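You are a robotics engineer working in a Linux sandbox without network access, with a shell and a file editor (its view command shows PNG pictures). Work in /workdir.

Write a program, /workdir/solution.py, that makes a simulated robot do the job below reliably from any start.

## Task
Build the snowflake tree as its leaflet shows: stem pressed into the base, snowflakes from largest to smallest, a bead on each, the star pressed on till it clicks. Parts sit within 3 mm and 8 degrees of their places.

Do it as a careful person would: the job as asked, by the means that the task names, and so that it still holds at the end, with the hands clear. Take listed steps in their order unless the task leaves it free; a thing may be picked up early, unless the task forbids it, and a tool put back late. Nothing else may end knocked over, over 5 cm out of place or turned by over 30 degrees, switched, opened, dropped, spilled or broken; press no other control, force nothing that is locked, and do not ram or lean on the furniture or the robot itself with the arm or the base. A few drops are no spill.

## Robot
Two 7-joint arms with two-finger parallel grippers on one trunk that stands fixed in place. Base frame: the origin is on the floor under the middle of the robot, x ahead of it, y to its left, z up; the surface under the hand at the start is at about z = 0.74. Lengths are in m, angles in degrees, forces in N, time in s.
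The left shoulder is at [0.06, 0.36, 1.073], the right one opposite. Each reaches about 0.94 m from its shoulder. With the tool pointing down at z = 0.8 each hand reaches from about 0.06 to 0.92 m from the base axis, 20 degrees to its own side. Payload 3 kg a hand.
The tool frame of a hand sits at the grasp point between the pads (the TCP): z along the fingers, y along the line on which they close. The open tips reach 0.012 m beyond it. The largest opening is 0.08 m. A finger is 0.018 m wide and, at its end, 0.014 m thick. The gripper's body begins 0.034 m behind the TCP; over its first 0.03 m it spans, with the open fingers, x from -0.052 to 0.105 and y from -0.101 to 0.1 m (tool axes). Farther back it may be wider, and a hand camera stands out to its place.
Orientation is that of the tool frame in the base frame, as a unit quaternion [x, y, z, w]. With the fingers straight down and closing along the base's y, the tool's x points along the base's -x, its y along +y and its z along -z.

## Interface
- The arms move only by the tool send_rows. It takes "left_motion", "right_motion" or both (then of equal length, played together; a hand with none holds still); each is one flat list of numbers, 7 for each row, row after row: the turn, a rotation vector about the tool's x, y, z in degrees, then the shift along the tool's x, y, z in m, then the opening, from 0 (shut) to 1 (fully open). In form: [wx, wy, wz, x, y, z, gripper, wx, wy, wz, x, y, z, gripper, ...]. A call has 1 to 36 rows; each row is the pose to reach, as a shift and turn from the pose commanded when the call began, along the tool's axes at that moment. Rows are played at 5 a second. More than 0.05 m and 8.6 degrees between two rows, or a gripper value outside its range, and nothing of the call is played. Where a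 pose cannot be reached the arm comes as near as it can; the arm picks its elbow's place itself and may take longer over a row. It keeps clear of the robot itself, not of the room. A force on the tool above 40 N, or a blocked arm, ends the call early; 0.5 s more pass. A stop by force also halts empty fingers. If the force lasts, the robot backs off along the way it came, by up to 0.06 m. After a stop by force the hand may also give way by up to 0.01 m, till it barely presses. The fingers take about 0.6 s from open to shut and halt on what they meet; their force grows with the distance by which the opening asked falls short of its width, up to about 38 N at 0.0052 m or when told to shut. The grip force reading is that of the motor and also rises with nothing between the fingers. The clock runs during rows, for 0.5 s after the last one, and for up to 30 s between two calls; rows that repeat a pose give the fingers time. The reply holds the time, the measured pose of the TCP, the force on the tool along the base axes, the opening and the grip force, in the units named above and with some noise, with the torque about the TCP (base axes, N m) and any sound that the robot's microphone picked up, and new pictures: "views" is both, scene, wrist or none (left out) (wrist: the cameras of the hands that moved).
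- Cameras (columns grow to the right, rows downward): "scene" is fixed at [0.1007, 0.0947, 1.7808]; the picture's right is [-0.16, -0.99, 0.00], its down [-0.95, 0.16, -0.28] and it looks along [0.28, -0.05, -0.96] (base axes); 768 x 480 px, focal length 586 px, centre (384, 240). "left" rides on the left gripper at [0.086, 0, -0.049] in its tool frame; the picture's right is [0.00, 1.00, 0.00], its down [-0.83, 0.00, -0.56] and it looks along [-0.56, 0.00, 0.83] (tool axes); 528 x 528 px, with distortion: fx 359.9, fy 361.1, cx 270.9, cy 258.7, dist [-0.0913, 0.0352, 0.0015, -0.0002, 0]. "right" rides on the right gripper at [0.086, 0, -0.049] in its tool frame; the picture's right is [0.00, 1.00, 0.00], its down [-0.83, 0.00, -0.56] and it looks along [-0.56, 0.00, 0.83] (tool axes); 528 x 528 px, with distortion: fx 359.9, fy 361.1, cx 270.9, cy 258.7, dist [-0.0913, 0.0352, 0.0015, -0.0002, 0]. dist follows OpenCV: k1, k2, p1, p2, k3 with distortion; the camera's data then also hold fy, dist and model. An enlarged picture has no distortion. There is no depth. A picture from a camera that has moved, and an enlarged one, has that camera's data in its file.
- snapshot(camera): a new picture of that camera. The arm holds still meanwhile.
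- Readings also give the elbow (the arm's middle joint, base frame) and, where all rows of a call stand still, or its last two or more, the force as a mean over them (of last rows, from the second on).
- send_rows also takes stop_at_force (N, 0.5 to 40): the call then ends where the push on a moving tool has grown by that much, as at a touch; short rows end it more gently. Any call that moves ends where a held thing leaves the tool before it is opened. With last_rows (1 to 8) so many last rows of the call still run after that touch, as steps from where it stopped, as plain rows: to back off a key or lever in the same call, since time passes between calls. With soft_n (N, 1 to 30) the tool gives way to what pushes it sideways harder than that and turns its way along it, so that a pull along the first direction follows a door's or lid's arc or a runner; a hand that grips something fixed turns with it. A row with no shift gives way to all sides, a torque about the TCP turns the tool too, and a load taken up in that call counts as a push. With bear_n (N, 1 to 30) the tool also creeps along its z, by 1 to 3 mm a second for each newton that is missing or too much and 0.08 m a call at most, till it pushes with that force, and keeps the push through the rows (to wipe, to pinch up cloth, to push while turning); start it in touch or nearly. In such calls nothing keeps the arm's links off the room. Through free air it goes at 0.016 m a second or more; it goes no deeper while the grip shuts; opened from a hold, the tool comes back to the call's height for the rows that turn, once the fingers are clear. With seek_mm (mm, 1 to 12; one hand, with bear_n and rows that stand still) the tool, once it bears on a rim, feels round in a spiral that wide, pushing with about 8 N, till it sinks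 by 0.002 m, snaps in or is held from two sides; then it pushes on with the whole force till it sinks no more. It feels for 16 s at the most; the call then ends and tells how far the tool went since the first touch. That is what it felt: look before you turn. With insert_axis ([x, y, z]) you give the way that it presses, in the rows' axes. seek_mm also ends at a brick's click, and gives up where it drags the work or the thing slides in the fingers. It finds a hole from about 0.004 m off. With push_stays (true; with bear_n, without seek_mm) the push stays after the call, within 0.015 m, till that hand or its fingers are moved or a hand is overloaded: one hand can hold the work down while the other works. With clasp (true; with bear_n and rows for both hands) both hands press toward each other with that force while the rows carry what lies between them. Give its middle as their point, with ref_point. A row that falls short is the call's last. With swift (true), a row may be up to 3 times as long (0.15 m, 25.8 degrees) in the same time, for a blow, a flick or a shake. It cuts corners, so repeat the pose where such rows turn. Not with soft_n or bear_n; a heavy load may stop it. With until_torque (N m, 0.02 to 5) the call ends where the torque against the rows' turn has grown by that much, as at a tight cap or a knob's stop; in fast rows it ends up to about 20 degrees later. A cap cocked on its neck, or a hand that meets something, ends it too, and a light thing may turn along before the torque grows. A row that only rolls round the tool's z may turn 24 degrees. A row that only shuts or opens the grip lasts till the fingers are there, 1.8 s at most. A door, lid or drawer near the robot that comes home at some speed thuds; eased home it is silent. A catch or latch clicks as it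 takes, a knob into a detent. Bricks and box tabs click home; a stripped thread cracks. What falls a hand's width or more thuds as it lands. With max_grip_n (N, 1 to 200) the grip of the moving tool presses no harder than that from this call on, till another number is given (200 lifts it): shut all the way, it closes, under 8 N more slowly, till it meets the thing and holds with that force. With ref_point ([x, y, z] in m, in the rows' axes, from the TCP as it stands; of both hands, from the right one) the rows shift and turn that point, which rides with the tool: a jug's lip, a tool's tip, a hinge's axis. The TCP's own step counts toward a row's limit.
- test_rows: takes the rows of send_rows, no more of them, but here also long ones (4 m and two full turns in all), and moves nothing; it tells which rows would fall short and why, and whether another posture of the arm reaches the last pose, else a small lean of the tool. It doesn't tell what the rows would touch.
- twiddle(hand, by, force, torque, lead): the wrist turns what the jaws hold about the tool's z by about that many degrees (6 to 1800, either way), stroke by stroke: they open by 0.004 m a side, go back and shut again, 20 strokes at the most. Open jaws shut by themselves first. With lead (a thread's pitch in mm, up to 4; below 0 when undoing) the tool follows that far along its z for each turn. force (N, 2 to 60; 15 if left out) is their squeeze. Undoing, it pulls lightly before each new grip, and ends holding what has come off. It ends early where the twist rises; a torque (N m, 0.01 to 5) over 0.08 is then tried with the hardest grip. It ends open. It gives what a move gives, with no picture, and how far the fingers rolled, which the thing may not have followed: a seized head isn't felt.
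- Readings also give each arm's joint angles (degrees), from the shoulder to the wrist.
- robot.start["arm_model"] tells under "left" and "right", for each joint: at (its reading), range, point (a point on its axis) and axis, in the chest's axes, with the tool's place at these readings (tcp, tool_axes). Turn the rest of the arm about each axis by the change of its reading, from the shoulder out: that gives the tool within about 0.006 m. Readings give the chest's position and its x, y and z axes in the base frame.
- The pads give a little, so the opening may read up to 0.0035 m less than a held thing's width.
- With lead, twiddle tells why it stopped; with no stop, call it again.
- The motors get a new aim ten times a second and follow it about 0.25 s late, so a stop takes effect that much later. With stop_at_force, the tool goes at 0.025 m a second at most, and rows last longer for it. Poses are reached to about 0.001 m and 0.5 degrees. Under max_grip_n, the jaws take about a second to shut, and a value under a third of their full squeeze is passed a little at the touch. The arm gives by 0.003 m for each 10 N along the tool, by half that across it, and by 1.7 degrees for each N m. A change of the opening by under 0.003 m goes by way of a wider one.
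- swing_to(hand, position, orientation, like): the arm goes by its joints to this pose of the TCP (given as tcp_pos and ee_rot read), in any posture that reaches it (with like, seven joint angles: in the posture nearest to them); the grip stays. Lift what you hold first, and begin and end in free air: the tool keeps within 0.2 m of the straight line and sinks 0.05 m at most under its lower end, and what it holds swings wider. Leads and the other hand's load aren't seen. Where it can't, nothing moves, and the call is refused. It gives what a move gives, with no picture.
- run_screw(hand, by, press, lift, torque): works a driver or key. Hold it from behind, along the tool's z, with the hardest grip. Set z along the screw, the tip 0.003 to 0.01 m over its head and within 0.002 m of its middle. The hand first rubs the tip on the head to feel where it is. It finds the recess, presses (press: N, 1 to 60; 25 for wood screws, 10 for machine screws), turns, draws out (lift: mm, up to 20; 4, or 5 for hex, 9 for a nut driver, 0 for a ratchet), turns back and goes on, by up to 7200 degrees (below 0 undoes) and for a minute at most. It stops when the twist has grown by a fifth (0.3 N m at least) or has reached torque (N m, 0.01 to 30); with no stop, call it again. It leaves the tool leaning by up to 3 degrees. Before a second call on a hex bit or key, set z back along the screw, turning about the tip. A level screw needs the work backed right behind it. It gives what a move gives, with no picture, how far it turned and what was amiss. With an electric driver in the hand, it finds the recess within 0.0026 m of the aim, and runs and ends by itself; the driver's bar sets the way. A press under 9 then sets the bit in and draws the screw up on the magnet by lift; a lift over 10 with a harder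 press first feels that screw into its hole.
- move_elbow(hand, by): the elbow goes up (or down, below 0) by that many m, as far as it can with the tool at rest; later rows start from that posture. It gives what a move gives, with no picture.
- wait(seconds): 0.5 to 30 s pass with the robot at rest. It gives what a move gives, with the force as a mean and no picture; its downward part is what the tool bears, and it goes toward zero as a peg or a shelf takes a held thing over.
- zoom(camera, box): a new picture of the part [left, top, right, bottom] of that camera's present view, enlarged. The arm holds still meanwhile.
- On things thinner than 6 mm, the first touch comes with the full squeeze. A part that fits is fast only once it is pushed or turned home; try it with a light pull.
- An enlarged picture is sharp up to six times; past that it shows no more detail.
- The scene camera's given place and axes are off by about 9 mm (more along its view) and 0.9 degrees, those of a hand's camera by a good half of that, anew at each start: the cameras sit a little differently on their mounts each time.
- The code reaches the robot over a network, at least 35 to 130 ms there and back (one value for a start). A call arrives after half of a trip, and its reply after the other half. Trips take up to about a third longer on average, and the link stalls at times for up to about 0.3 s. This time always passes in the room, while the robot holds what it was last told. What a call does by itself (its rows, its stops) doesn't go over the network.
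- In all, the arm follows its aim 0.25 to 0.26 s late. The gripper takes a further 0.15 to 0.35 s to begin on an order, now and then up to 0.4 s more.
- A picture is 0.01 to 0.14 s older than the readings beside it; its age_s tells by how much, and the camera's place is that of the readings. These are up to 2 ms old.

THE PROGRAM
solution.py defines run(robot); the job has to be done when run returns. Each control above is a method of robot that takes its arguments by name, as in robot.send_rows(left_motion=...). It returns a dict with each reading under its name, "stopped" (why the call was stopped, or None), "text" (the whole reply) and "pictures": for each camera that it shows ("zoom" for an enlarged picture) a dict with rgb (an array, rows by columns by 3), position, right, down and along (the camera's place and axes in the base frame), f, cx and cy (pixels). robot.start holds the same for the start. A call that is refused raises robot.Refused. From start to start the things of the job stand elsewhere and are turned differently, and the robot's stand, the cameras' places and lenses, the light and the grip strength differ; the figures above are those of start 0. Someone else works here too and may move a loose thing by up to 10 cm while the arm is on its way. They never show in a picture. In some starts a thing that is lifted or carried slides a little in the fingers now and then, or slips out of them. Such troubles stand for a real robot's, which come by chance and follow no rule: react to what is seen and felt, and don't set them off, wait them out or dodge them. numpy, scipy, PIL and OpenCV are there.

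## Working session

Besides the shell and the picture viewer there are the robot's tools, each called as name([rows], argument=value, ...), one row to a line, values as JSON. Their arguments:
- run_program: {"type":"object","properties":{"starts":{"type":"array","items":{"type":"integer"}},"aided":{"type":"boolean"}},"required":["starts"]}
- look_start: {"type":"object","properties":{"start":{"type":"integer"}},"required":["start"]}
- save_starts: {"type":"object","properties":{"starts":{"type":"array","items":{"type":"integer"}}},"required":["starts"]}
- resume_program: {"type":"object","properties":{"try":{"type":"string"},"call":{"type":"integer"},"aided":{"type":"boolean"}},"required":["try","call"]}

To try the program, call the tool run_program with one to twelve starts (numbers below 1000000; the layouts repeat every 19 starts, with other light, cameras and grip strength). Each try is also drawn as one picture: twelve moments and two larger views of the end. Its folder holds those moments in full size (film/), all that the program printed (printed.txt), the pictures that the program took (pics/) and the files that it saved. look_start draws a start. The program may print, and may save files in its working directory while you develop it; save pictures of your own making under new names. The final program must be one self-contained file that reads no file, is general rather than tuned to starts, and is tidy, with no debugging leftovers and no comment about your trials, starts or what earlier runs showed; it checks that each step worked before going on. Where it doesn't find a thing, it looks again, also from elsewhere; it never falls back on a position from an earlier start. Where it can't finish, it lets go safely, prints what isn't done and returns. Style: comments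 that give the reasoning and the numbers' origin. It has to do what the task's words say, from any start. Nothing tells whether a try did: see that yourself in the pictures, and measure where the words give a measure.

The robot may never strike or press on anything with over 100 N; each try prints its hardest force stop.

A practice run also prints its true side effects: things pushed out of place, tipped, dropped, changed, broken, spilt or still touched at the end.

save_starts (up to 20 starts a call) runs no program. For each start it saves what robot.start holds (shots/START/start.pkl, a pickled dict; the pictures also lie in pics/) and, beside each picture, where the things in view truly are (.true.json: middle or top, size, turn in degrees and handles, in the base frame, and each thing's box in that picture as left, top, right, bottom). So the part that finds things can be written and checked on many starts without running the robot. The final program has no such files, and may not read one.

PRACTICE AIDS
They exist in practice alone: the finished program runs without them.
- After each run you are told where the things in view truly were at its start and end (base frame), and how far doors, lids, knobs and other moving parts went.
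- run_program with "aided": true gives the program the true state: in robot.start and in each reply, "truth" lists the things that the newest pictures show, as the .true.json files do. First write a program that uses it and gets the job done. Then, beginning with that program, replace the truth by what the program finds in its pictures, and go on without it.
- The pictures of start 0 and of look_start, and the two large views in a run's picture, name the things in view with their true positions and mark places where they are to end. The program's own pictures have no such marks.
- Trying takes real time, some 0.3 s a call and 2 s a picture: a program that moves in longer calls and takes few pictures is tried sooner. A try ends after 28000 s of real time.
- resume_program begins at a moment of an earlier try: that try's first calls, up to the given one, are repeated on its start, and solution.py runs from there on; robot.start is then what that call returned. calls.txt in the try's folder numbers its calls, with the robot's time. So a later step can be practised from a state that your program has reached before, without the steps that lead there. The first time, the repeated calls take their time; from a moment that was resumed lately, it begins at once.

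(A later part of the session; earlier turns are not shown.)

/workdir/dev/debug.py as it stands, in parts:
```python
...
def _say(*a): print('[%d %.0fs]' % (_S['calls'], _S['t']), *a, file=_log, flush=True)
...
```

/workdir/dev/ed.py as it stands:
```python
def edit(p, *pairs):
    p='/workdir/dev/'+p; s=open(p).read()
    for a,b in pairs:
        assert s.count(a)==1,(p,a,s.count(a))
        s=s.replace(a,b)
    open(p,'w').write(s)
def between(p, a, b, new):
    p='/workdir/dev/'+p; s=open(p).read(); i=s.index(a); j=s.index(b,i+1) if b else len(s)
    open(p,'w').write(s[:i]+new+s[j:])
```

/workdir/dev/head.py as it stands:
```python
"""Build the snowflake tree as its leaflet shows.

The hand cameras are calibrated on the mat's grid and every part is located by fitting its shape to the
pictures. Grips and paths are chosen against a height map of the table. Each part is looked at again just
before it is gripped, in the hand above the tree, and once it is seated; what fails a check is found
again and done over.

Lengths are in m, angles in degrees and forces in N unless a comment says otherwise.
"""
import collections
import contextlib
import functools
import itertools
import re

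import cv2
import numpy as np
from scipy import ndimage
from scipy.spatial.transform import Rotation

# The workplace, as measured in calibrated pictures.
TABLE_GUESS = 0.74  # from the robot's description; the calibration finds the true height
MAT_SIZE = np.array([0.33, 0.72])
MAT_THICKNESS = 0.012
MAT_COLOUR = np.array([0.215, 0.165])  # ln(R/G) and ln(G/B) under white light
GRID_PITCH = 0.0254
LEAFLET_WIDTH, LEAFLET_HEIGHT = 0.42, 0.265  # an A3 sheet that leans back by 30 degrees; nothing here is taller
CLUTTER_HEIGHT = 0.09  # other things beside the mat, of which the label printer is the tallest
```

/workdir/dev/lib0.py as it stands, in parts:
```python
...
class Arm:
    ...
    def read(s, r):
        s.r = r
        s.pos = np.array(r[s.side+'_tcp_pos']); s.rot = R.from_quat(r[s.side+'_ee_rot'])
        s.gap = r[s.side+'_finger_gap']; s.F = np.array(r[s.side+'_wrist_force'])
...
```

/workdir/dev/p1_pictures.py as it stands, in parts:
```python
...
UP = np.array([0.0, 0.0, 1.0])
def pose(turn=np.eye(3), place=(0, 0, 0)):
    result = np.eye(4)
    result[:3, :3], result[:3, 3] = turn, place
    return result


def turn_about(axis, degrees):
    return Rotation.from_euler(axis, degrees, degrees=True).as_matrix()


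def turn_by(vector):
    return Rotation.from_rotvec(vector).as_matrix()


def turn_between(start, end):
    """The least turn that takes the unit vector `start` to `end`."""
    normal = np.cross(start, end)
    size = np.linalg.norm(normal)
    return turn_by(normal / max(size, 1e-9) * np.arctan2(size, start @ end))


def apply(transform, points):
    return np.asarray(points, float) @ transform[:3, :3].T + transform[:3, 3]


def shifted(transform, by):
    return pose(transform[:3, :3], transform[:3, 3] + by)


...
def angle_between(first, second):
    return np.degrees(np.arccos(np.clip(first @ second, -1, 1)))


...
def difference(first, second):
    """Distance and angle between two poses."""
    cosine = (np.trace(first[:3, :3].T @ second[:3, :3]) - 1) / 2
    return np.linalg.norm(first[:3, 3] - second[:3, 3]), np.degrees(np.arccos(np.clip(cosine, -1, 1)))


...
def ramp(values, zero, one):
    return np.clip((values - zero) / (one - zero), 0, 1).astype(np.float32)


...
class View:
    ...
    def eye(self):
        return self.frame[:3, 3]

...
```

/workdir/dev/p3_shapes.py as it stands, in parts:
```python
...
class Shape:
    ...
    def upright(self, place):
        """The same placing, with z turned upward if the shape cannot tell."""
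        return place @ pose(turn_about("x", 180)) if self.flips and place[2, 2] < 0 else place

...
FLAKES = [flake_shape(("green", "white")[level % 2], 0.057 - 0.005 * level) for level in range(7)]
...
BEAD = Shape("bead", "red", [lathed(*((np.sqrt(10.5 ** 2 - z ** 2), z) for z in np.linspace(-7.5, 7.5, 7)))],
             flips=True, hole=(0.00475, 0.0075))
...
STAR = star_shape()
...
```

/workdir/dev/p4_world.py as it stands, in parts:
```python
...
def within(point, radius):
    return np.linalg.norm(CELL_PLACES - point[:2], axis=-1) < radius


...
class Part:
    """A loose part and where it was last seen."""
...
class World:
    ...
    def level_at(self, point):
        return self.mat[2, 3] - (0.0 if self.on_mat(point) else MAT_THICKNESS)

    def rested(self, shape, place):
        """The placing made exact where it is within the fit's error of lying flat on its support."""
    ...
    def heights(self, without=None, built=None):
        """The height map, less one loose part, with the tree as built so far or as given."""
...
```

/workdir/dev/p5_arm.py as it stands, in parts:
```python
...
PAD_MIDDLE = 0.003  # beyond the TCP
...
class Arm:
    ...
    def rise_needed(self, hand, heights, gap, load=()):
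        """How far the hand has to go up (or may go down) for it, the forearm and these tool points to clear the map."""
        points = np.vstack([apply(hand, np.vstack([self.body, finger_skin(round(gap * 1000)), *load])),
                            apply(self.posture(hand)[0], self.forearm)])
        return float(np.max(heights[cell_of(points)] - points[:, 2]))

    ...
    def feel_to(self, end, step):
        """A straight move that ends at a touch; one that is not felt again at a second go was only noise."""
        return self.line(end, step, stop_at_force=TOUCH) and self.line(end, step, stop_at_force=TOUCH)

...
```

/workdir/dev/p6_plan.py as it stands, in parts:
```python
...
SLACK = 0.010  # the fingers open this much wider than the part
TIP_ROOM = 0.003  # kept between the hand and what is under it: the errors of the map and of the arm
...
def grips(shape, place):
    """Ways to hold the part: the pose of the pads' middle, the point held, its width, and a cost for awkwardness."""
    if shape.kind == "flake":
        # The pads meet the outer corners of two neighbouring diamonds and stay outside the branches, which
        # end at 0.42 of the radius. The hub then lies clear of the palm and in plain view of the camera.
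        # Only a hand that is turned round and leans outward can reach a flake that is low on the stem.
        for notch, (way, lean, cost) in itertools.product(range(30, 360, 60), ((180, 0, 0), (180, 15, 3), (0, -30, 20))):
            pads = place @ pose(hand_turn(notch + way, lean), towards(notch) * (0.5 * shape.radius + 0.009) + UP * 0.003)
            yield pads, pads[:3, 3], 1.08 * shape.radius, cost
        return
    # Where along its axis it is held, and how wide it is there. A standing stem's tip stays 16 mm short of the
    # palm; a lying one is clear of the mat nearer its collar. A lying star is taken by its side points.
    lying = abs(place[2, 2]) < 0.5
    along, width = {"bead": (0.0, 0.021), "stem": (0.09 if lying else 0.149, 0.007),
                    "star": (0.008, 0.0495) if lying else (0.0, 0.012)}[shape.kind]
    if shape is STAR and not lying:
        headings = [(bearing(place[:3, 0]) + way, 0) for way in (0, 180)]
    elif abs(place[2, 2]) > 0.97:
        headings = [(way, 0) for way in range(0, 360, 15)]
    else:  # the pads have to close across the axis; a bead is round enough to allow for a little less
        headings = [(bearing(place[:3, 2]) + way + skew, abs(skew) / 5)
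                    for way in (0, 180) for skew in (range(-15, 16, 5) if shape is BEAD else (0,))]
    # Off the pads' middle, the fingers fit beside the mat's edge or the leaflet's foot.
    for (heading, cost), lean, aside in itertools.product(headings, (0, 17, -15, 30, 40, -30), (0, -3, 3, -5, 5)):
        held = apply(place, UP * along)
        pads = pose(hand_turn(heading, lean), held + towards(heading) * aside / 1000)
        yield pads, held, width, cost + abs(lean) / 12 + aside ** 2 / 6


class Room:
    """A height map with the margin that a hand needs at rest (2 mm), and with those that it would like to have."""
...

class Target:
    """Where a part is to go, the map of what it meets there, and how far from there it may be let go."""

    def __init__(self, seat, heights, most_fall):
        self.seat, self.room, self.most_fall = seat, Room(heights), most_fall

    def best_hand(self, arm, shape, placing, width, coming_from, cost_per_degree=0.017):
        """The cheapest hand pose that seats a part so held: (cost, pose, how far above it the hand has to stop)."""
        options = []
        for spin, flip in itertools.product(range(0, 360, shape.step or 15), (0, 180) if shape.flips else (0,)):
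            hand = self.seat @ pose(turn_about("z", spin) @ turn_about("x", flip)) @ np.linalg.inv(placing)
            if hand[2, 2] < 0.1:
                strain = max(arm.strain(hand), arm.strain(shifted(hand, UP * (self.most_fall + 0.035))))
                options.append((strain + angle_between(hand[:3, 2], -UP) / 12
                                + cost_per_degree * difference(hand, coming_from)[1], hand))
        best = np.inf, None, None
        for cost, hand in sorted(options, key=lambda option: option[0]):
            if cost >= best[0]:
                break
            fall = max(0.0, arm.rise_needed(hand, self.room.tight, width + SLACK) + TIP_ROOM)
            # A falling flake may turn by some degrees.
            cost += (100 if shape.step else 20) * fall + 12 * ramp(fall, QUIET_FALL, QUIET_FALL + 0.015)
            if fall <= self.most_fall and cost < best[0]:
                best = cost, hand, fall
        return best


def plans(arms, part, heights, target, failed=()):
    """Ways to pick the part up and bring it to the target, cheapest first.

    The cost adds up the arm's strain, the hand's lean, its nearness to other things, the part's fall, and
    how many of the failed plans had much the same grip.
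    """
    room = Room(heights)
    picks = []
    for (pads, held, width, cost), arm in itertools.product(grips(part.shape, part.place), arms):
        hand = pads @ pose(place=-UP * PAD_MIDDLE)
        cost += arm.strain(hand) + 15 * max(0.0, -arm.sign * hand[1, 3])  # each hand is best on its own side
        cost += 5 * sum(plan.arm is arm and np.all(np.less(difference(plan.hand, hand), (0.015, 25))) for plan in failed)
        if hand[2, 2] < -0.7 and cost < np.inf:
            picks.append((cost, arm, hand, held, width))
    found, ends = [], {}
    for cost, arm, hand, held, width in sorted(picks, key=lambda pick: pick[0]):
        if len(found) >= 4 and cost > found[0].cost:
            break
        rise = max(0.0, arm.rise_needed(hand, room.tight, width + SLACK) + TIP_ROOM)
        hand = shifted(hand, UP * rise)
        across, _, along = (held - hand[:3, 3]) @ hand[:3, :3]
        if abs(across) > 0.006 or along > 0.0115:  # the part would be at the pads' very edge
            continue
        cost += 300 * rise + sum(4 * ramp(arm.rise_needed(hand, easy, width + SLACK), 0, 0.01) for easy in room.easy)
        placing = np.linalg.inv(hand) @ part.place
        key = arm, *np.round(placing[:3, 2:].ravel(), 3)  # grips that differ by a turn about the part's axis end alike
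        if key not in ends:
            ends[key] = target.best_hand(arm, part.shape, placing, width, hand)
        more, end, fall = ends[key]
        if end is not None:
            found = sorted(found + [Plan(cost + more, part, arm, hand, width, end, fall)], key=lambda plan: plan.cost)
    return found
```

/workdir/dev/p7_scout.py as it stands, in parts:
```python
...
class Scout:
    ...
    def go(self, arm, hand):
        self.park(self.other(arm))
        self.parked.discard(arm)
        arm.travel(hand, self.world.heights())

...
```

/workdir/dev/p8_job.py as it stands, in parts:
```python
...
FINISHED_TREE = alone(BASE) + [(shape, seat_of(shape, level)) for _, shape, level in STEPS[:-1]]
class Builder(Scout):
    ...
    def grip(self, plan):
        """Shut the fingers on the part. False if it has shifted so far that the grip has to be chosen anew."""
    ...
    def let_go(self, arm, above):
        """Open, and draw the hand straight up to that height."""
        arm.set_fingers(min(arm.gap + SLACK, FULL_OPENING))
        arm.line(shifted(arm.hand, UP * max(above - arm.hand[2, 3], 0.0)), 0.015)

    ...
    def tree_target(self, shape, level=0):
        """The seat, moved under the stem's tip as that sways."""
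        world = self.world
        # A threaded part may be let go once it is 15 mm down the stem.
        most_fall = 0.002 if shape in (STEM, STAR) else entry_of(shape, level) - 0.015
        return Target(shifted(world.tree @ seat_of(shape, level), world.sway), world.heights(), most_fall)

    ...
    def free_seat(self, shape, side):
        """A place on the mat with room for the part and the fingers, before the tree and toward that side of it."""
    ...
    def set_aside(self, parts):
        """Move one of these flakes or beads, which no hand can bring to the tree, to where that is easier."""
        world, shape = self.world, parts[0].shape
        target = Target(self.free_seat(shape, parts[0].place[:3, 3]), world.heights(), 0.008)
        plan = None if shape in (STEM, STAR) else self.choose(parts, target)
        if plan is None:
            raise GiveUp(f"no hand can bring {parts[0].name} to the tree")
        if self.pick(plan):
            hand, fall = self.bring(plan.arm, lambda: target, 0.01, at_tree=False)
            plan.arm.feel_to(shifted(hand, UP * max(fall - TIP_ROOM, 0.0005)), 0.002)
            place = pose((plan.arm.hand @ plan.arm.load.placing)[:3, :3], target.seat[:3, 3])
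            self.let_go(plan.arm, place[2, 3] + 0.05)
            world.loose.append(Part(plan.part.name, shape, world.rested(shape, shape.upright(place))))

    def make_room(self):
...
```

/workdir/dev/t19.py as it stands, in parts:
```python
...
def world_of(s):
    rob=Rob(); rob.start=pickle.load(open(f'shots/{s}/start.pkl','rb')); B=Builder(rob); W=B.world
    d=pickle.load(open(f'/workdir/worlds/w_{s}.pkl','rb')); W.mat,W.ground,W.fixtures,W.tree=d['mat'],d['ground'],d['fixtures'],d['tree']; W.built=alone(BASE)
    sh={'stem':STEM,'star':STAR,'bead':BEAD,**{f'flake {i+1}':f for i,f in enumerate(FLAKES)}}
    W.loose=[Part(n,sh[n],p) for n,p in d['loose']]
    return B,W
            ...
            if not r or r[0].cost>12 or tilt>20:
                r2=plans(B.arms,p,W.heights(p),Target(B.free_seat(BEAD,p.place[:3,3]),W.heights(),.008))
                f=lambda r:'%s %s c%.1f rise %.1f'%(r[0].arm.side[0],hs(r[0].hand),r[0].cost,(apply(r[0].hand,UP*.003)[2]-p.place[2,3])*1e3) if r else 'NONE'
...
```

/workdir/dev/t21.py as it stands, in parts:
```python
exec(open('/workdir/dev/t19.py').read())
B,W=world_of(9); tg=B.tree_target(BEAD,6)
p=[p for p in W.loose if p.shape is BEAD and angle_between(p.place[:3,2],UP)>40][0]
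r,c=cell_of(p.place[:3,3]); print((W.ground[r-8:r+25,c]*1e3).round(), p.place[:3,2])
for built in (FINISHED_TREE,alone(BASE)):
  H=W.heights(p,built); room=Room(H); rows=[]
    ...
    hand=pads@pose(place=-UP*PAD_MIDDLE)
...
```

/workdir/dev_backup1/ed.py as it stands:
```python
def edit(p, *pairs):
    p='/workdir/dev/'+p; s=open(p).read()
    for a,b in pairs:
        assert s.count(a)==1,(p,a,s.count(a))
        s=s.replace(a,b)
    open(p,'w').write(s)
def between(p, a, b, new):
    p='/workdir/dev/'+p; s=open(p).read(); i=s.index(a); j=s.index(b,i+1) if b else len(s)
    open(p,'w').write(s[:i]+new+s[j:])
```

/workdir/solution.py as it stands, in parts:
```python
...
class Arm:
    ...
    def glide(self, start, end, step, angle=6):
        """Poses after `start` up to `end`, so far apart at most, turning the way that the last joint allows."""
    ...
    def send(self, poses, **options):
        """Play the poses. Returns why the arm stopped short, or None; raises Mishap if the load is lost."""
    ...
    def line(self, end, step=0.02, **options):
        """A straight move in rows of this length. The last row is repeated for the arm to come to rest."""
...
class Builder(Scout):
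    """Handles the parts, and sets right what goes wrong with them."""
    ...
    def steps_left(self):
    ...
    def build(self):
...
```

```bash
cd /workdir; cat > /tmp/e.py <<'EOF'
exec(open('dev/ed.py').read())
edit('p6_plan.py',('''    for (heading, cost), lean, aside in itertools.product(headings, (0, 17, -15, 30, 40, -30), (0, -3, 3, -5, 5)):
''','''    leans, asides = (0, 8, -8, 17, -15, 30, -30, 40), (0, -3, 3, -5, 5)
    for (heading, cost), lean, aside in itertools.product(headings, leans, asides):
'''),
('''        cost += 300 * rise + sum(4 * ramp(arm.rise_needed(hand, easy, width + SLACK), 0, 0.01) for easy in room.easy)
''','''        cost += 200 * rise + 8 * ramp(along, 0.0085, 0.0115)
        cost += sum(4 * ramp(arm.rise_needed(hand, easy, width + SLACK), 0, 0.01) for easy in room.easy)
'''))
EOF
python /tmp/e.py; python dev/t21.py; time python dev/t19.py 7 9
```

```text
[752. 752. 752. 740. 740. 740. 740. 740. 740. 740. 740. 740. 740. 740. 740. 740. 740. 740. 740. 740. 740. 740. 740. 740. 740. 740. 746. 749. 753. 756. 760. 763. 767.] [-0.9101 -0.0785  0.4069]
right [ 0.82  -0.14   0.755] h-165 t0 st 3.9 rise 20.8 tool pt [ 107.   87. -171.] world [ 0.694 -0.084  0.926]
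right [ 0.821 -0.14   0.755] h-160 t0 st 3.9 rise 20.8 tool pt [  99.   96. -171.] world [ 0.694 -0.084  0.926]
right [ 0.82  -0.139  0.755] h-170 t0 st 3.9 rise 20.8 tool pt [ 115.   77. -171.] world [ 0.694 -0.083  0.926]
right [ 0.82  -0.139  0.755] h-175 t0 st 3.9 rise 20.8 tool pt [ 121.   67. -171.] world [ 0.694 -0.083  0.926]
right [ 0.82  -0.139  0.755] h180 t0 st 4.0 rise 20.8 tool pt [ 126.   56. -171.] world [ 0.694 -0.082  0.926]

right [ 0.83  -0.139  0.755] h180 t8 st 2.8 rise 0.8 tool pt [ 9. 15. 12.] world [ 0.823 -0.123  0.742]
right [ 0.83  -0.138  0.755] h-175 t8 st 2.8 rise 1.2 tool pt [ 159.  -78. -209.] world [ 0.651 -0.231  0.939]
right [ 0.83  -0.139  0.755] h175 t8 st 2.9 rise 1.5 tool pt [ 145. -100. -206.] world [ 0.65  -0.223  0.939]
right [ 0.828 -0.139  0.755] h175 t8 st 2.7 rise 4.1 tool pt [  9. -30.   3.] world [ 0.817 -0.167  0.75 ]
right [ 0.828 -0.139  0.755] h180 t8 st 2.7 rise 4.5 tool pt [ 145.  -91. -203.] world [ 0.656 -0.229  0.936]

7 loc [-176. -185.   -2.] tilt 54/-175 r [ 0.471 -0.216  0.754] h5 t0 c13.5 rise 1.8 | aside l [ 0.472 -0.215  0.758] h0 t40 c14.1 rise 5.9
9 loc [159.  79.   8.] tilt 11/-10 l [ 0.809 -0.001  0.768] h180 t15 c12.6 rise 5.6 | aside r [ 0.809 -0.001  0.769] h-0 t17 c8.7 rise 5.8
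9 loc [ -23. -189.    8.] tilt 0/168 r [ 0.627 -0.27   0.769] h-135 t30 c13.8 rise 7.8 | aside r [ 0.63  -0.267  0.769] h45 t17 c20.4 rise 6.7
9 loc [174. -59.   0.] tilt 66/-175 NONE | aside NONE
real	0m44.685s
user	0m44.552s
sys	0m0.352s
```

```bash
cd /workdir; cat > /tmp/e.py <<'EOF'
exec(open('dev/ed.py').read())
between('p6_plan.py','class Target','        best = np.inf, None, None','''class Target:
    """Where a part is to go, the map of what it meets there, and how far from there it may be let go.

    tips: by which angles about the line between the pads it may be tipped when it is let go.
    """

    def __init__(self, seat, heights, most_fall, tips=(0,)):
        self.seat, self.room, self.most_fall, self.tips = seat, Room(heights), most_fall, tips

    def best_hand(self, arm, shape, placing, width, coming_from, cost_per_degree=0.017):
        """The cheapest hand pose that seats a part so held: (cost, pose, how far above it the hand has to stop)."""
        options = []
        spins, flips = range(0, 360, shape.step or 15), (0, 180) if shape.flips else (0,)
        for spin, flip, tip in itertools.product(spins, flips, self.tips):
            tipped = pose(turn_about("y", tip) @ placing[:3, :3], placing[:3, 3])
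            hand = self.seat @ pose(turn_about("z", spin) @ turn_about("x", flip)) @ np.linalg.inv(tipped)
            if hand[2, 2] < 0.1:
                strain = max(arm.strain(hand), arm.strain(shifted(hand, UP * (self.most_fall + 0.035))))
                options.append((strain + angle_between(hand[:3, 2], -UP) / 12 + abs(tip) / 6
                                + cost_per_degree * difference(hand, coming_from)[1], hand))
''')
edit('p8_job.py',('''        target = Target(self.free_seat(shape, parts[0].place[:3, 3]), world.heights(), 0.008)
''','''        # A bead tipped by less than 44 degrees drops onto its flat end.
        target = Target(self.free_seat(shape, parts[0].place[:3, 3]), world.heights(), 0.008,
                        (0, -15, 15, -30, 30) if shape is BEAD else (0,))
'''),('''            place = pose((plan.arm.hand @ plan.arm.load.placing)[:3, :3], target.seat[:3, 3])
            self.let_go(plan.arm, place[2, 3] + 0.05)
            world.loose.append(Part(plan.part.name, shape, world.rested(shape, shape.upright(place))))
''','''            turn = shape.upright(plan.arm.hand @ plan.arm.load.placing)[:3, :3]
            place = pose(turn_between(turn[:, 2], UP) @ turn, target.seat[:3, 3])
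            self.let_go(plan.arm, place[2, 3] + 0.05)
            world.loose.append(Part(plan.part.name, shape, place))
'''),('plan.arm.feel_to(shifted(hand, UP * max(fall - TIP_ROOM, 0.0005)), 0.002)','plan.arm.feel_to(shifted(hand, UP * max(fall - TIP_ROOM, 0.0005)), 0.0012)'))
edit('p1_pictures.py',('''def turn_about(axis, degrees):
    return Rotation.from_euler(axis, degrees, degrees=True).as_matrix()
''','''def turn_about(axis, degrees):
    return turn_by(np.eye(3)["xyz".index(axis)] * np.radians(degrees))
'''),('''    return Rotation.from_rotvec(vector).as_matrix()
''','''    return cv2.Rodrigues(np.asarray(vector, float))[0]
'''))
EOF
python /tmp/e.py; sed -i 's/W.heights(),.008))/W.heights(),.008,(0,-15,15,-30,30)))/' dev/t19.py; time python dev/t19.py 7 9; cat > /tmp/p.py <<'EOF'
import sys; sys.argv=['x']
exec(open('/workdir/dev/t19.py').read())
import cProfile,pstats
B,W=world_of(9); tg=B.tree_target(BEAD,6)
pr=cProfile.Profile(); pr.enable()
for p in W.loose:
    if p.shape is BEAD: plans(B.arms,p,W.heights(p,FINISHED_TREE),tg)
pr.disable(); pstats.Stats(pr).sort_stats('cumtime').print_stats(14)
EOF
python /tmp/p.py | tail -22 | cut -c1-130
```

```text
7 loc [-176. -185.   -2.] tilt 54/-175 r [ 0.471 -0.216  0.754] h5 t0 c13.5 rise 1.8 | aside l [ 0.472 -0.215  0.758] h0 t40 c14.1 rise 5.9
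9 loc [159.  79.   8.] tilt 11/-10 l [ 0.809 -0.001  0.768] h180 t15 c12.6 rise 5.6 | aside r [ 0.809 -0.001  0.769] h-0 t17 c8.7 rise 5.8
9 loc [ -23. -189.    8.] tilt 0/168 r [ 0.627 -0.27   0.769] h-135 t30 c13.8 rise 7.8 | aside r [ 0.627 -0.27   0.769] h-135 t30 c15.9 rise 7.8
9 loc [174. -59.   0.] tilt 66/-175 NONE | aside r [ 0.828 -0.138  0.76 ] h-175 t8 c17.1 rise 5.1
         16617007 function calls in 20.561 seconds

   Ordered by: cumulative time
   List reduced from 147 to 14 due to restriction <14>

   ncalls  tottime  percall  cumtime  percall filename:lineno(function)
        7    0.222    0.032   20.377    2.911 <string>:80(plans)
    18573    2.337    0.000   15.583    0.001 <string>:102(posture)
    15520    0.066    0.000   13.376    0.001 <string>:124(strain)
     3053    0.308    0.000    4.249    0.001 <string>:134(rise_needed)
       60    0.088    0.001    3.285    0.055 <string>:57(best_hand)
   241561    0.912    0.000    2.889    0.000 <string>:36(unit)
    33920    0.251    0.000    1.693    0.000 <string>:13(turn_about)
     6327    0.083    0.000    1.583    0.000 <string>:10(grips)
    34032    0.047    0.000    1.234    0.000 <string>:17(turn_by)
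    34032    1.175    0.000    1.175    0.000 {Rodrigues}


real	1m38.376s
user	1m38.061s
sys	0m0.525s
```

```bash
cd /workdir; cat > /tmp/e.py <<'EOF'
exec(open('dev/ed.py').read())
between('p6_plan.py','    room = Room(heights)\n    picks','        rise = max(0.0, arm','''    room = Room(heights)
    found, ends = [], {}
    for (pads, held, width, cost), arm in itertools.product(sorted(grips(part.shape, part.place), key=lambda grip: grip[3]), arms):
        bound = found[0].cost if len(found) >= 4 else np.inf
        if cost > bound:
            break
        hand = pads @ pose(place=-UP * PAD_MIDDLE)
        cost += arm.strain(hand) + 15 * max(0.0, -arm.sign * hand[1, 3])  # each hand is best on its own side
        cost += 5 * sum(plan.arm is arm and np.all(np.less(difference(plan.hand, hand), (0.015, 25))) for plan in failed)
        if hand[2, 2] > -0.7 or cost >= bound:
            continue
''')
edit('p1_pictures.py',('''def turn_between(start, end):''','''def cross(a, b):
    """As numpy's, which is many times slower on single vectors."""
    return np.array([a[1] * b[2] - a[2] * b[1], a[2] * b[0] - a[0] * b[2], a[0] * b[1] - a[1] * b[0]])


def turn_between(start, end):'''))
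import re
for f in ('p1_pictures.py','p5_arm.py'):
    s=open('dev/'+f).read(); open('dev/'+f,'w').write(s.replace('np.cross(','cross('))
EOF
python /tmp/e.py; python /tmp/p.py | grep "function calls"; cat > dev/t22.py <<'EOF'
# coverage: where can a bead be picked once the tree stands
exec(open('/workdir/dev/t19.py').read())
s=int(sys.argv[1]); level=int(sys.argv[2]); B,W=world_of(s)
W.loose=[p for p in W.loose if p.shape is STAR or p.shape in FLAKES[level+1:]]; W.built=FINISHED_TREE[:3+2*level]
tg=B.tree_target(BEAD,level); H=W.heights(); print(s,level,W.mat[:2,3])
for a in np.arange(.21,-.22,-.035):
    row=''
    for b in np.arange(.28,-.29,-.035):
        q=apply(W.mat,[a,b,0]); z=W.level_at(q)
        if H[within(q,.0105)].max()>z+.001: row+='  #'; continue
        p=Part('bead',BEAD,pose(place=[*q[:2],z+.0075])); r=plans(B.arms,p,H,tg)
        row+='%3d'%r[0].cost if r else '  X'
    print('%5.0f'%(a*1e3),row,flush=True)
EOF
(python dev/t22.py 3 6 > /tmp/o1 2>&1 & python dev/t22.py 15 3 > /tmp/o2 2>&1; wait); cat /tmp/o1 /tmp/o2
```

```text
         4225095 function calls in 10.671 seconds
3 6 [0.6995 0.0196]
  210  17  X  #  #  #  #  #  #  #  #  #  #  #  #  # 22 13
  175   X 11 12 12  X  X  X  X  X  X  X  X  X  X 13 12 11
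  140   4  4  4  5  5 11  X  X  X  X  X 13  7  7  6  5  5
  105   7  3  2  4  #  5 11  X  X  X 12  6  #  6  3  4  #
   70   #  2  2  2  3  3 16  #  #  # 16  4  4  3  3  4  7
   35   2  2  2  2  2  3 21  #  #  # 21  5  8  5  3  3  3
   -0   2  2  2  4  #  2 10  #  #  # 10  5  #  #  3  3  3
  -35   3  2  2  2  6  3  3 12 15 11  4  3  7  5  3  8  #
  -70   #  3  2  2  2  2  2  2  3  2  3  3  3  3  4  4  9
 -105   2  2  2  2  2  2  2  2  2  2  3  3  4  #  #  3  4
 -140   2  2  2  2  2  2  2  2  2  2  3  3  3  8  9  5  3
 -175   8  8  8  7  7  7  7  7  7  7  8  8  8  9  9  9  9
 -210   3  2  2  2  2  2  2  2  2  2  3  3  3  3  4  4  4
15 3 [0.4505 0.0202]
  210   1  7  #  #  #  #  X 17 17  7  3  2  1  1  1  1  1
  175   X  6  7  7  6  6  9 15 12  8  7  6  6  6  6  6  6
  140   1  1  1  5  #  5  5  5  7  5  4  5  #  2  1  1  1
  105   #  1  1  #  #  X 10 14 18 14  8  #  #  #  1  2  #
   70   #  2  2  #  #  4 19  #  #  # 14  3  X  3  2  3  #
   35   2  2  2  2  6  6 14  #  #  # 16  6  #  3  2  2  2
   -0   3  2  2  #  #  4 15  #  #  # 15  5  #  #  2  2  2
  -35   4  3  3  8  #  4  6 11 14 10  5  3 10  4  3  7  #
  -70   #  5  3  3  3  2  2  2  5  2  2  2  2  3  3  4  9
 -105   4  3  3  3  3  3  3  2  2  2  2  2  3  #  #  4  4
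 -140   4  4  4  3  3  3  3  2  2  2  2  3  3  9 10  5  4
 -175  10 10  9  9  9  8  8  8  8  8  8  8  8  9  9  9 10
 -210   6  5  5  4  4  3  3  3  3  3  3  3  3  4  4  5  5
```

```bash
cd /workdir; grep -l "left the tool" runs/*/log.txt; grep -h "left the tool" runs/*/log.txt | cut -c1-330; cat dev/build.sh; grep -n "slipped" -A22 runs/017_start2/log.txt | grep -v travel | cut -c1-150 | head -24
```

```text
runs/017_start2/log.txt
[219 390s]     send_rows left {'stop_at_force': 12} [0.5172, 0.2173, 0.7976] [-0.1, 0.1, -0.2] 0.0246 stopped in row 7 (left hand): the held thing left the tool; the commanded pose is now the measured one stopped in row 7 (left hand): the held thing left the tool; the commanded pose is now the measured one
[246 433s]     send_rows left {'stop_at_force': 12} [0.5655, 0.2267, 0.8022] [0.1, 0.1, 0.1] 0.0294 stopped in row 7 (left hand): the held thing left the tool; the commanded pose is now the measured one stopped in row 7 (left hand): the held thing left the tool; the commanded pose is now the measured one
#!/bin/bash
cd /workdir
cat dev/head.py dev/p[1-9]_*.py > solution.py
[ "$1" = final ] || cat dev/debug.py >> solution.py
python -c "import ast;ast.parse(open('/workdir/solution.py').read())" && wc -l solution.py
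161:[220 391s] MISHAP in pick it slipped out of the fingers
162-[222 394s] look_round ['flake 3']
163-[223 394s]     test_rows left {} None None None None left hand would fall short: row 4 (row 4: joint 2, 7 at its end (1 is at the shoulder); short
167-[233 409s]   found flake [0.5367 0.2368 0.7672] tilt 20 ERR [ 0.7 -0.2 -0.8] yaw -1.3 truetilt 19
168-[234 409s]   choose flake 3 left [0.566 0.227 0.779] head 166 tilt 20 cost 1.2 fall 0.027 cpu 0.2
169-[234 409s] pick ['flake 3']
171-[238 420s]   fit050 inspect flake q 0.96 d [ 0.1 -0.3 -0.1] 1.1 deg tilt 18.8 ERR [ 0.8 -0.5 -0.9] yaw -1.2 truetilt 19
172-[241 424s]   fit051 is_still_there flake q 0.98 d [-0.1 -0.   0.2] 0.3 deg tilt 19.0 ERR [ 0.7 -0.5 -0.7] yaw -1.3 truetilt 19
173-[242 426s]     send_rows left {'stop_at_force': 3} [0.5655, 0.2269, 0.7768] [-1.1, -0.1, -0.2] 0.0613 stopped in row 8 (left hand): the force on t
174-[243 428s]     send_rows left {'stop_at_force': 3} [0.5655, 0.2266, 0.7767] [-0.3, -1.2, 0.2] 0.0613 stopped in row 4 (left hand): the force on th
175-[246 433s]     send_rows left {'stop_at_force': 12} [0.5655, 0.2267, 0.8022] [0.1, 0.1, 0.1] 0.0294 stopped in row 7 (left hand): the held thing l
176:[249 438s] MISHAP in pick it slipped out of the fingers
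177-[251 441s] look_round ['flake 3']
182-[263 458s]   found flake [0.5408 0.2391 0.7652] tilt 0 ERR [ 0.8  0.1 -0.8] yaw -0.3 truetilt 0
183-[264 458s]     test_rows left {} None None None None left hand would fall short: row 4, 5, 6 (row 4: joint 7 at its end (1 is at the shoulder); sh
184-[265 458s]   choose flake 3 left [0.546 0.207 0.771] head 100 tilt 0 cost 1.3 fall 0.027 cpu 0.2
185-[265 458s] pick ['flake 3']
187-[269 467s]   fit052 inspect flake q 0.99 d [-0.2 -0.1  0.1] 0.2 deg tilt 0.2 ERR [ 0.7  0.  -0.7] yaw -0.3 truetilt 0
188-[275 474s]   fit053 is_still_there flake q 0.99 d [ 0.1 -0.  -0. ] 0.3 deg tilt 0.3 ERR [ 0.7 -0.  -0.8] yaw -0.3 truetilt 0
189-[277 478s] thread ['flake 3']
191-[279 482s]   fit054 inspect_load flake q 0.97 d [ 2.4  1.5 -0.6] 6.6 deg tilt 3.4 ERR [ 0.3 -0.3 -0.2] yaw 0.1 truetilt 4
192-[279 482s]   fit055 inspect_tree stem q 0.48 d [0.1 0.1 0.1] 0.1 deg tilt 0.3 ERR [ 0.9 -0.8 -1.2] yaw 0.0 truetilt 1
193-[279 482s]   tree True [ 0.6402 -0.0301] sway [-0.8  0.5]
194-[283 486s]   fit056 inspect_load flake q 0.96 d [ 0.  -0.6 -0.3] 0.3 deg tilt 0.5 ERR [ 0.7  0.2 -0.2] yaw -0.0 truetilt 0
```

```bash
cd /workdir; cat > dev/exp.py <<'EOF'

# ======================= FAULT EXPERIMENTS (not in the final file)
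MODES = {(0, 0): 'turn', (15, 0): 'lift', (10, 0): 'over', (5, -5): 'way'}
_done = set()
def _mode(self): return MODES.get(tuple(int(round(v*20))*5 for v in self.world.mat[:2,3]-[.45,.02]))
def _once(self, mode, names):
    name = self.steps_left[0][0]
    if _mode(self) == mode and name in names and name not in _done and self.plan.part.shape is self.steps_left[0][1]:
        _done.add(name); _say('FAULT', mode, name); return True
def _drop(arm):
    arm.opening = arm.gap + .012; load = arm.load; arm.load = None; arm.send([arm.hand]*2); arm.opening = 0; arm.load = load; arm.send([arm.hand]*8)
_thread = Builder.thread
def _th(self, arm, level):
    if _once(self, 'turn', ('flake 1', 'flake 2', 'flake 4', 'flake 7')):
        tt = self.tree_target
        def turned(*a):
            t = tt(*a); t.seat = t.seat @ pose(turn_about('z', 14)); return t
        self.tree_target = turned
        try: return _thread(self, arm, level)
        finally: del self.tree_target
    return _thread(self, arm, level)
Builder.thread = _th
_bring = Builder.bring
def _br(self, arm, target_of, entry, at_tree=True):
    if at_tree and _once(self, 'lift', ('stem', 'flake 1', 'bead 1', 'flake 6', 'star')): _drop(arm)
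    if at_tree and _once(self, 'way', ('stem', 'flake 2', 'bead 3', 'star')):
        end = shifted(self.plan.end, UP*(entry+.018)); path = arm.glide(arm.hand, end, .01); self.go(arm, path[len(path)//3]); _drop(arm)
    r = _bring(self, arm, target_of, entry, at_tree)
    if at_tree and _once(self, 'over', ('stem', 'flake 2', 'bead 2', 'flake 5', 'bead 6', 'star')):
        arm.line(shifted(arm.hand, [.004,.004,.014])); _drop(arm)
    return r
Builder.bring = _br
EOF
cat > dev/build.sh <<'EOF'
#!/bin/bash
cd /workdir
cat dev/head.py dev/p[1-9]_*.py > solution.py
[ "$1" = final ] || cat dev/debug.py >> solution.py
[ "$1" = exp ] && cat dev/exp.py >> solution.py
python -c "import ast;ast.parse(open('/workdir/solution.py').read())" && wc -l solution.py
EOF
dev/build.sh exp
```

```text
1920 solution.py
```

run_program(starts=[0,4,10,14,7,9], aided=true)

```text
start 0: the program ran to its end; ended at 1133 s after 643 calls; force stops 0; side effects: none; picture: runs/018_start0/film.png
truly, at the start (base frame, m): huge green snowflake middle [0.535, 0.3, 0.766], turned -90.0 degrees; red wooden bead middle [0.337, 0.014, 0.759], turned -91.0 degrees; large white snowflake middle [0.54, -0.255, 0.766], turned -67.0 degrees; red wooden bead middle [0.293, -0.088, 0.759], turned 1.0 degrees; large green snowflake middle [0.39, 0.29, 0.766], turned -44.0 degrees; red wooden bead middle [0.409, -0.073, 0.759], turned 118.0 degrees; medium white snowflake middle [0.4, -0.25, 0.766], turned -21.0 degrees; red wooden bead middle [0.371, -0.124, 0.759], turned -174.0 degrees; medium green snowflake middle [0.55, 0.165, 0.766], turned 2.0 degrees; red wooden bead middle [0.358, 0.113, 0.759], turned -2.0 degrees; small white snowflake middle [0.555, -0.125, 0.766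], turned 25.0 degrees; red wooden bead middle [0.295, 0.019, 0.759], turned 50.0 degrees; small green snowflake middle [0.44, 0.17, 0.766], turned 48.0 degrees; red wooden bead middle [0.299, 0.097, 0.759], turned 59.0 degrees; tree stem middle [0.45, -0.13, 0.845], turned -90.0 degrees; gold star topper middle [0.335, -0.175, 0.783], turned -90.0 degrees
truly, at the end (base frame, m): huge green snowflake middle [0.489, 0.02, 0.8], turned -90.0 degrees; large white snowflake middle [0.489, 0.019, 0.819], turned -60.0 degrees; red wooden bead middle [0.489, 0.02, 0.922], turned -1.0 degrees; large green snowflake middle [0.489, 0.019, 0.838], turned -29.0 degrees; medium white snowflake middle [0.489, 0.019, 0.856], turned -60.0 degrees; red wooden bead middle [0.489, 0.019, 0.847], turned -174.0 degrees; medium green snowflake middle [0.489, 0.019, 0.875], turned 150.0 degrees; red wooden bead middle [0.489, 0.019, 0.885], turned -9.0 degrees; small white snowflake middle [0.49, 0.019, 0.894], turned 0.0 degrees; red wooden bead middle [0.49, 0.02, 0.866], turned 50.0 degrees; small green snowflake middle [0.489, 0.019, 0.913], turned 30.0 degrees; red wooden bead middle [0.49, 0.019, 0.903], turned 60.0 degrees; tree stem middle [0.49, 0.02, 0.852], turned -84.0 degrees; gold star topper middle [0.49, 0.019, 0.963], turned -89.0 degrees; address label middle [0.575, 0.46, 0.815], turned -90.0 degrees; red mailer right inner wall middle [0.41, 0.522, 0.741], turned to 0.0 degrees (shut 90.0, open 0.0)
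truly, parts that move: red mailer right inner wall turns from 90 (shut) to 0 (open) degrees: 0 at the start, 0 to 0 on the way, 0 at the end
flake 1: it is on the tree, but not in its seat
flake 2: it is on the tree, but not in its seat
flake 2: it cannot be made out in the fingers
flake 4: it is on the tree, but not in its seat
flake 7: it is on the tree, but not in its seat
The tree is built.

start 4: the program ran to its end; ended at 1633 s after 688 calls; force stops 0; side effects: none; picture: runs/018_start4/film.png
truly, at the start (base frame, m): huge green snowflake middle [0.685, 0.3, 0.766], turned -90.0 degrees; red wooden bead middle [0.722, 0.043, 0.759], turned 55.0 degrees; large white snowflake middle [0.69, -0.255, 0.766], turned -67.0 degrees; red wooden bead middle [0.452, 0.142, 0.759], turned 161.0 degrees; large green snowflake middle [0.54, 0.29, 0.766], turned -44.0 degrees; red wooden bead middle [0.592, -0.079, 0.759], turned 82.0 degrees; medium white snowflake middle [0.55, -0.25, 0.766], turned -21.0 degrees; red wooden bead middle [0.514, -0.097, 0.759], turned 124.0 degrees; medium green snowflake middle [0.7, 0.165, 0.766], turned 2.0 degrees; red wooden bead middle [0.486, 0.102, 0.759], turned 135.0 degrees; small white snowflake middle [0.705, -0.125, 0.766], turned 25.0 degrees; red wooden bead middle [0.541, -0.051, 0.759], turned 28.0 degrees; small green snowflake middle [0.59, 0.17, 0.766], turned 48.0 degrees; red wooden bead middle [0.457, -0.083, 0.759], turned 140.0 degrees; tree stem middle [0.6, -0.13, 0.845], turned -90.0 degrees; gold star topper middle [0.485, -0.175, 0.783], turned -90.0 degrees
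truly, at the end (base frame, m): huge green snowflake middle [0.685, 0.3, 0.766], turned -90.0 degrees; red wooden bead middle [0.722, 0.043, 0.759], turned 55.0 degrees; large white snowflake middle [0.69, -0.255, 0.766], turned -67.0 degrees; red wooden bead middle [0.452, 0.142, 0.759], turned 161.0 degrees; large green snowflake middle [0.54, 0.29, 0.766], turned -44.0 degrees; red wooden bead middle [0.609, -0.071, 0.759], turned 87.0 degrees; medium white snowflake middle [0.55, -0.25, 0.766], turned -21.0 degrees; red wooden bead middle [0.514, -0.094, 0.761], turned 123.0 degrees; medium green snowflake middle [0.7, 0.165, 0.766], turned 2.0 degrees; red wooden bead middle [0.486, 0.102, 0.759], turned 135.0 degrees; small white snowflake middle [0.705, -0.125, 0.766], turned 25.0 degrees; red wooden bead middle [0.547, -0.031, 0.759], turned 70.0 degrees; small green snowflake middle [0.59, 0.17, 0.766], turned 48.0 degrees; red wooden bead middle [0.457, -0.083, 0.759], turned 140.0 degrees; tree stem middle [0.555, -0.064, 0.862], turned -146.0 degrees; gold star topper middle [0.485, -0.175, 0.783], turned -90.0 degrees
stem: it does not stay put in the fingers
stem: the tree is not found again
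stem: it is not where it was seen
stem: it is not where it was seen
stem: it is not where it was seen
Stopped, because stem is not found. Not done: stem, flake 1, bead 1, flake 2, bead 2, flake 3, bead 3, flake 4, bead 4, flake 5, bead 5, flake 6, bead 6, flake 7, bead 7, star.

start 10: the program ran to its end; ended at 708 s after 338 calls; force stops 0; side effects: none; picture: runs/018_start10/film.png
truly, at the start (base frame, m): huge green snowflake middle [0.635, 0.3, 0.766], turned -90.0 degrees; red wooden bead middle [0.405, 0.017, 0.759], turned -120.0 degrees; large white snowflake middle [0.64, -0.255, 0.766], turned -67.0 degrees; red wooden bead middle [0.413, 0.098, 0.759], turned -135.0 degrees; large green snowflake middle [0.49, 0.29, 0.766], turned -44.0 degrees; red wooden bead middle [0.368, -0.151, 0.747], turned 100.0 degrees; medium white snowflake middle [0.5, -0.25, 0.766], turned -21.0 degrees; red wooden bead middle [0.349, -0.083, 0.747], turned -166.0 degrees; medium green snowflake middle [0.65, 0.165, 0.766], turned 2.0 degrees; red wooden bead middle [0.664, 0.099, 0.759], turned 172.0 degrees; small white snowflake middle [0.655, -0.125, 0.766], turned 25.0 degrees; red wooden bead middle [0.362, 0.107, 0.747], turned -177.0 degrees; small green snowflake middle [0.54, 0.17, 0.766], turned 48.0 degrees; red wooden bead middle [0.368, -0.246, 0.747], turned 72.0 degrees; tree stem middle [0.55, -0.13, 0.845], turned -90.0 degrees; gold star topper middle [0.435, -0.175, 0.783], turned -90.0 degrees
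truly, at the end (base frame, m): huge green snowflake middle [0.635, 0.3, 0.766], turned -90.0 degrees; red wooden bead middle [0.405, 0.017, 0.759], turned -120.0 degrees; large white snowflake middle [0.64, -0.255, 0.766], turned -67.0 degrees; red wooden bead middle [0.413, 0.098, 0.759], turned -135.0 degrees; large green snowflake middle [0.49, 0.29, 0.766], turned -44.0 degrees; red wooden bead middle [0.368, -0.151, 0.747], turned 100.0 degrees; medium white snowflake middle [0.5, -0.25, 0.766], turned -21.0 degrees; red wooden bead middle [0.349, -0.083, 0.747], turned -166.0 degrees; medium green snowflake middle [0.65, 0.165, 0.766], turned 2.0 degrees; red wooden bead middle [0.664, 0.099, 0.759], turned 172.0 degrees; small white snowflake middle [0.655, -0.125, 0.766], turned 25.0 degrees; red wooden bead middle [0.362, 0.107, 0.747], turned -177.0 degrees; small green snowflake middle [0.54, 0.17, 0.766], turned 48.0 degrees; red wooden bead middle [0.368, -0.246, 0.747], turned 72.0 degrees; tree stem middle [0.517, -0.042, 0.774], turned 76.0 degrees; gold star topper middle [0.435, -0.175, 0.783], turned -90.0 degrees
stem: it slipped out of the fingers
stem: it cannot be made out in the fingers
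stem: it lies in the fingers so that it cannot be seated
stem: it lies in the fingers so that it cannot be seated
Stopped, because stem would not go on. Not done: stem, flake 1, bead 1, flake 2, bead 2, flake 3, bead 3, flake 4, bead 4, flake 5, bead 5, flake 6, bead 6, flake 7, bead 7, star.

start 14: the program ran to its end; ended at 865 s after 460 calls; force stops 0; side effects: none; picture: runs/018_start14/film.png
truly, at the start (base frame, m): huge green snowflake middle [0.585, 0.25, 0.766], turned -90.0 degrees; red wooden bead middle [0.467, -0.102, 0.759], turned 88.0 degrees; large white snowflake middle [0.59, -0.305, 0.766], turned -67.0 degrees; red wooden bead middle [0.353, -0.033, 0.759], turned -97.0 degrees; large green snowflake middle [0.44, 0.24, 0.766], turned -44.0 degrees; red wooden bead middle [0.453, -0.217, 0.759], turned -137.0 degrees; medium white snowflake middle [0.45, -0.3, 0.766], turned -21.0 degrees; red wooden bead middle [0.639, -0.053, 0.759], turned -19.0 degrees; medium green snowflake middle [0.6, 0.115, 0.766], turned 2.0 degrees; red wooden bead middle [0.348, 0.168, 0.759], turned 155.0 degrees; small white snowflake middle [0.605, -0.175, 0.766], turned 25.0 degrees; red wooden bead middle [0.324, 0.068, 0.747], turned 123.0 degrees; small green snowflake middle [0.49, 0.12, 0.766], turned 48.0 degrees; red wooden bead middle [0.542, 0.045, 0.759], turned 9.0 degrees; tree stem middle [0.5, -0.18, 0.845], turned -90.0 degrees; gold star topper middle [0.385, -0.225, 0.783], turned -90.0 degrees
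truly, at the end (base frame, m): huge green snowflake middle [0.54, -0.03, 0.8], turned -88.0 degrees; red wooden bead middle [0.495, -0.075, 0.759], turned 80.0 degrees; large white snowflake middle [0.539, -0.03, 0.819], turned -60.0 degrees; red wooden bead middle [0.539, -0.031, 0.847], turned -97.0 degrees; large green snowflake middle [0.539, -0.031, 0.838], turned -30.0 degrees; red wooden bead middle [0.539, -0.031, 0.866], turned -141.0 degrees; medium white snowflake middle [0.539, -0.031, 0.857], turned 0.0 degrees; medium green snowflake middle [0.539, -0.031, 0.875], turned -30.0 degrees; red wooden bead middle [0.539, -0.031, 0.885], turned 154.0 degrees; small white snowflake middle [0.54, -0.031, 0.894], turned 0.0 degrees; red wooden bead middle [0.324, 0.068, 0.747], turned 123.0 degrees; small green snowflake middle [0.49, 0.12, 0.766], turned 48.0 degrees; tree stem middle [0.54, -0.031, 0.852], turned -9.0 degrees; gold star topper middle [0.385, -0.225, 0.783], turned -90.0 degrees; address label middle [0.626, 0.41, 0.815], turned -90.0 degrees; red mailer right inner wall middle [0.46, 0.472, 0.741], turned to 0.0 degrees (shut 90.0, open 0.0)
truly, parts that move: red mailer right inner wall turns from 90 (shut) to 0 (open) degrees: 0 at the start, 0 to 0 on the way, 0 at the end
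stem: it slipped out of the fingers
flake 2: it slipped out of the fingers
bead: it slipped out of the fingers
Stopped, because no hand can bring bead to the tree. Not done: bead 6, flake 7, bead 7, star.

start 7: the program ran to its end; ended at 744 s after 389 calls; force stops 0; side effects: none; picture: runs/018_start7/film.png
truly, at the start (base frame, m): huge green snowflake middle [0.735, 0.25, 0.766], turned -90.0 degrees; red wooden bead middle [0.507, -0.017, 0.759], turned 75.0 degrees; large white snowflake middle [0.74, -0.305, 0.766], turned -67.0 degrees; red wooden bead middle [0.609, 0.058, 0.759], turned 158.0 degrees; large green snowflake middle [0.59, 0.24, 0.766], turned -44.0 degrees; red wooden bead middle [0.473, -0.216, 0.75], turned -155.0 degrees; medium white snowflake middle [0.6, -0.3, 0.766], turned -21.0 degrees; red wooden bead middle [0.853, 0.143, 0.747], turned -43.0 degrees; medium green snowflake middle [0.75, 0.115, 0.766], turned 2.0 degrees; red wooden bead middle [0.458, -0.275, 0.747], turned -103.0 degrees; small white snowflake middle [0.755, -0.175, 0.766], turned 25.0 degrees; red wooden bead middle [0.563, -0.048, 0.759], turned -107.0 degrees; small green snowflake middle [0.64, 0.12, 0.766], turned 48.0 degrees; red wooden bead middle [0.63, -0.425, 0.747], turned 79.0 degrees; tree stem middle [0.65, -0.18, 0.845], turned -90.0 degrees; gold star topper middle [0.535, -0.225, 0.783], turned -90.0 degrees
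truly, at the end (base frame, m): huge green snowflake middle [0.69, -0.03, 0.801], turned -90.0 degrees; large white snowflake middle [0.69, -0.029, 0.82], turned -60.0 degrees; large green snowflake middle [0.691, -0.029, 0.839], turned -30.0 degrees; red wooden bead middle [0.473, -0.216, 0.75], turned -155.0 degrees; medium white snowflake middle [0.69, -0.029, 0.857], turned 0.0 degrees; red wooden bead middle [0.691, -0.029, 0.867], turned -40.0 degrees; medium green snowflake middle [0.691, -0.029, 0.876], turned 30.0 degrees; red wooden bead middle [0.458, -0.275, 0.747], turned -103.0 degrees; small white snowflake middle [0.755, -0.175, 0.766], turned 25.0 degrees; red wooden bead middle [0.691, -0.029, 0.829], turned -101.0 degrees; small green snowflake middle [0.64, 0.12, 0.766], turned 48.0 degrees; red wooden bead middle [0.63, -0.425, 0.747], turned 79.0 degrees; tree stem middle [0.691, -0.029, 0.853], turned -82.0 degrees; gold star topper middle [0.535, -0.225, 0.783], turned -90.0 degrees; red mailer right front ear middle [0.525, 0.545, 0.741], turned to -0.0 degrees (shut 90.0, open 0.0); red mailer right inner wall middle [0.61, 0.472, 0.741], turned to 0.0 degrees (shut 90.0, open 0.0)
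truly, parts that move: red mailer right front ear turns from 90 (shut) to 0 (open) degrees: -0 at the start, -0 to -0 on the way, -0 at the end; red mailer right inner wall turns from 90 (shut) to 0 (open) degrees: 0 at the start, 0 to 0 on the way, 0 at the end
Stopped, because bead 5 would not go on. Not done: bead 5, flake 6, bead 6, flake 7, bead 7, star.

start 9: the program ran to its end; ended at 743 s after 427 calls; force stops 0; side effects: none; picture: runs/018_start9/film.png
truly, at the start (base frame, m): huge green snowflake middle [0.735, 0.2, 0.766], turned -90.0 degrees; red wooden bead middle [0.81, -0.001, 0.759], turned -40.0 degrees; large white snowflake middle [0.74, -0.355, 0.766], turned -67.0 degrees; red wooden bead middle [0.826, -0.139, 0.751], turned 108.0 degrees; large green snowflake middle [0.59, 0.19, 0.766], turned -44.0 degrees; red wooden bead middle [0.627, -0.269, 0.759], turned -148.0 degrees; medium white snowflake middle [0.6, -0.35, 0.766], turned -21.0 degrees; red wooden bead middle [0.451, -0.305, 0.747], turned -120.0 degrees; medium green snowflake middle [0.75, 0.065, 0.766], turned 2.0 degrees; red wooden bead middle [0.468, -0.254, 0.747], turned 161.0 degrees; small white snowflake middle [0.755, -0.225, 0.766], turned 25.0 degrees; red wooden bead middle [0.588, -0.033, 0.759], turned 131.0 degrees; small green snowflake middle [0.64, 0.07, 0.766], turned 48.0 degrees; red wooden bead middle [0.762, -0.157, 0.759], turned 79.0 degrees; tree stem middle [0.65, -0.23, 0.845], turned -90.0 degrees; gold star topper middle [0.535, -0.275, 0.783], turned -90.0 degrees
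truly, at the end (base frame, m): huge green snowflake middle [0.69, -0.079, 0.8], turned 150.0 degrees; large white snowflake middle [0.69, -0.08, 0.819], turned -59.0 degrees; red wooden bead middle [0.826, -0.139, 0.75], turned 108.0 degrees; large green snowflake middle [0.69, -0.08, 0.838], turned -90.0 degrees; red wooden bead middle [0.691, -0.08, 0.866], turned -148.0 degrees; medium white snowflake middle [0.691, -0.08, 0.856], turned 0.0 degrees; red wooden bead middle [0.691, -0.079, 0.903], turned -116.0 degrees; medium green snowflake middle [0.69, -0.08, 0.875], turned -30.0 degrees; red wooden bead middle [0.69, -0.08, 0.885], turned 157.0 degrees; small white snowflake middle [0.691, -0.08, 0.894], turned 0.0 degrees; small green snowflake middle [0.69, -0.08, 0.913], turned 29.0 degrees; red wooden bead middle [0.69, -0.079, 0.828], turned 77.0 degrees; tree stem middle [0.69, -0.08, 0.852], turned -86.0 degrees; gold star topper middle [0.535, -0.275, 0.783], turned -90.0 degrees; red mailer right front ear middle [0.525, 0.495, 0.741], turned to -0.0 degrees (shut 90.0, open 0.0); red mailer right inner wall middle [0.61, 0.422, 0.741], turned to 0.0 degrees (shut 90.0, open 0.0)
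truly, parts that move: red mailer right inner wall turns from 90 (shut) to 0 (open) degrees: 0 at the start, 0 to 0 on the way, 0 at the end; red mailer right front ear turns from 90 (shut) to 0 (open) degrees: -0 at the start, -0 to -0 on the way, -0 at the end
Stopped, because no hand can bring bead to the tree. Not done: bead 7, star.
```

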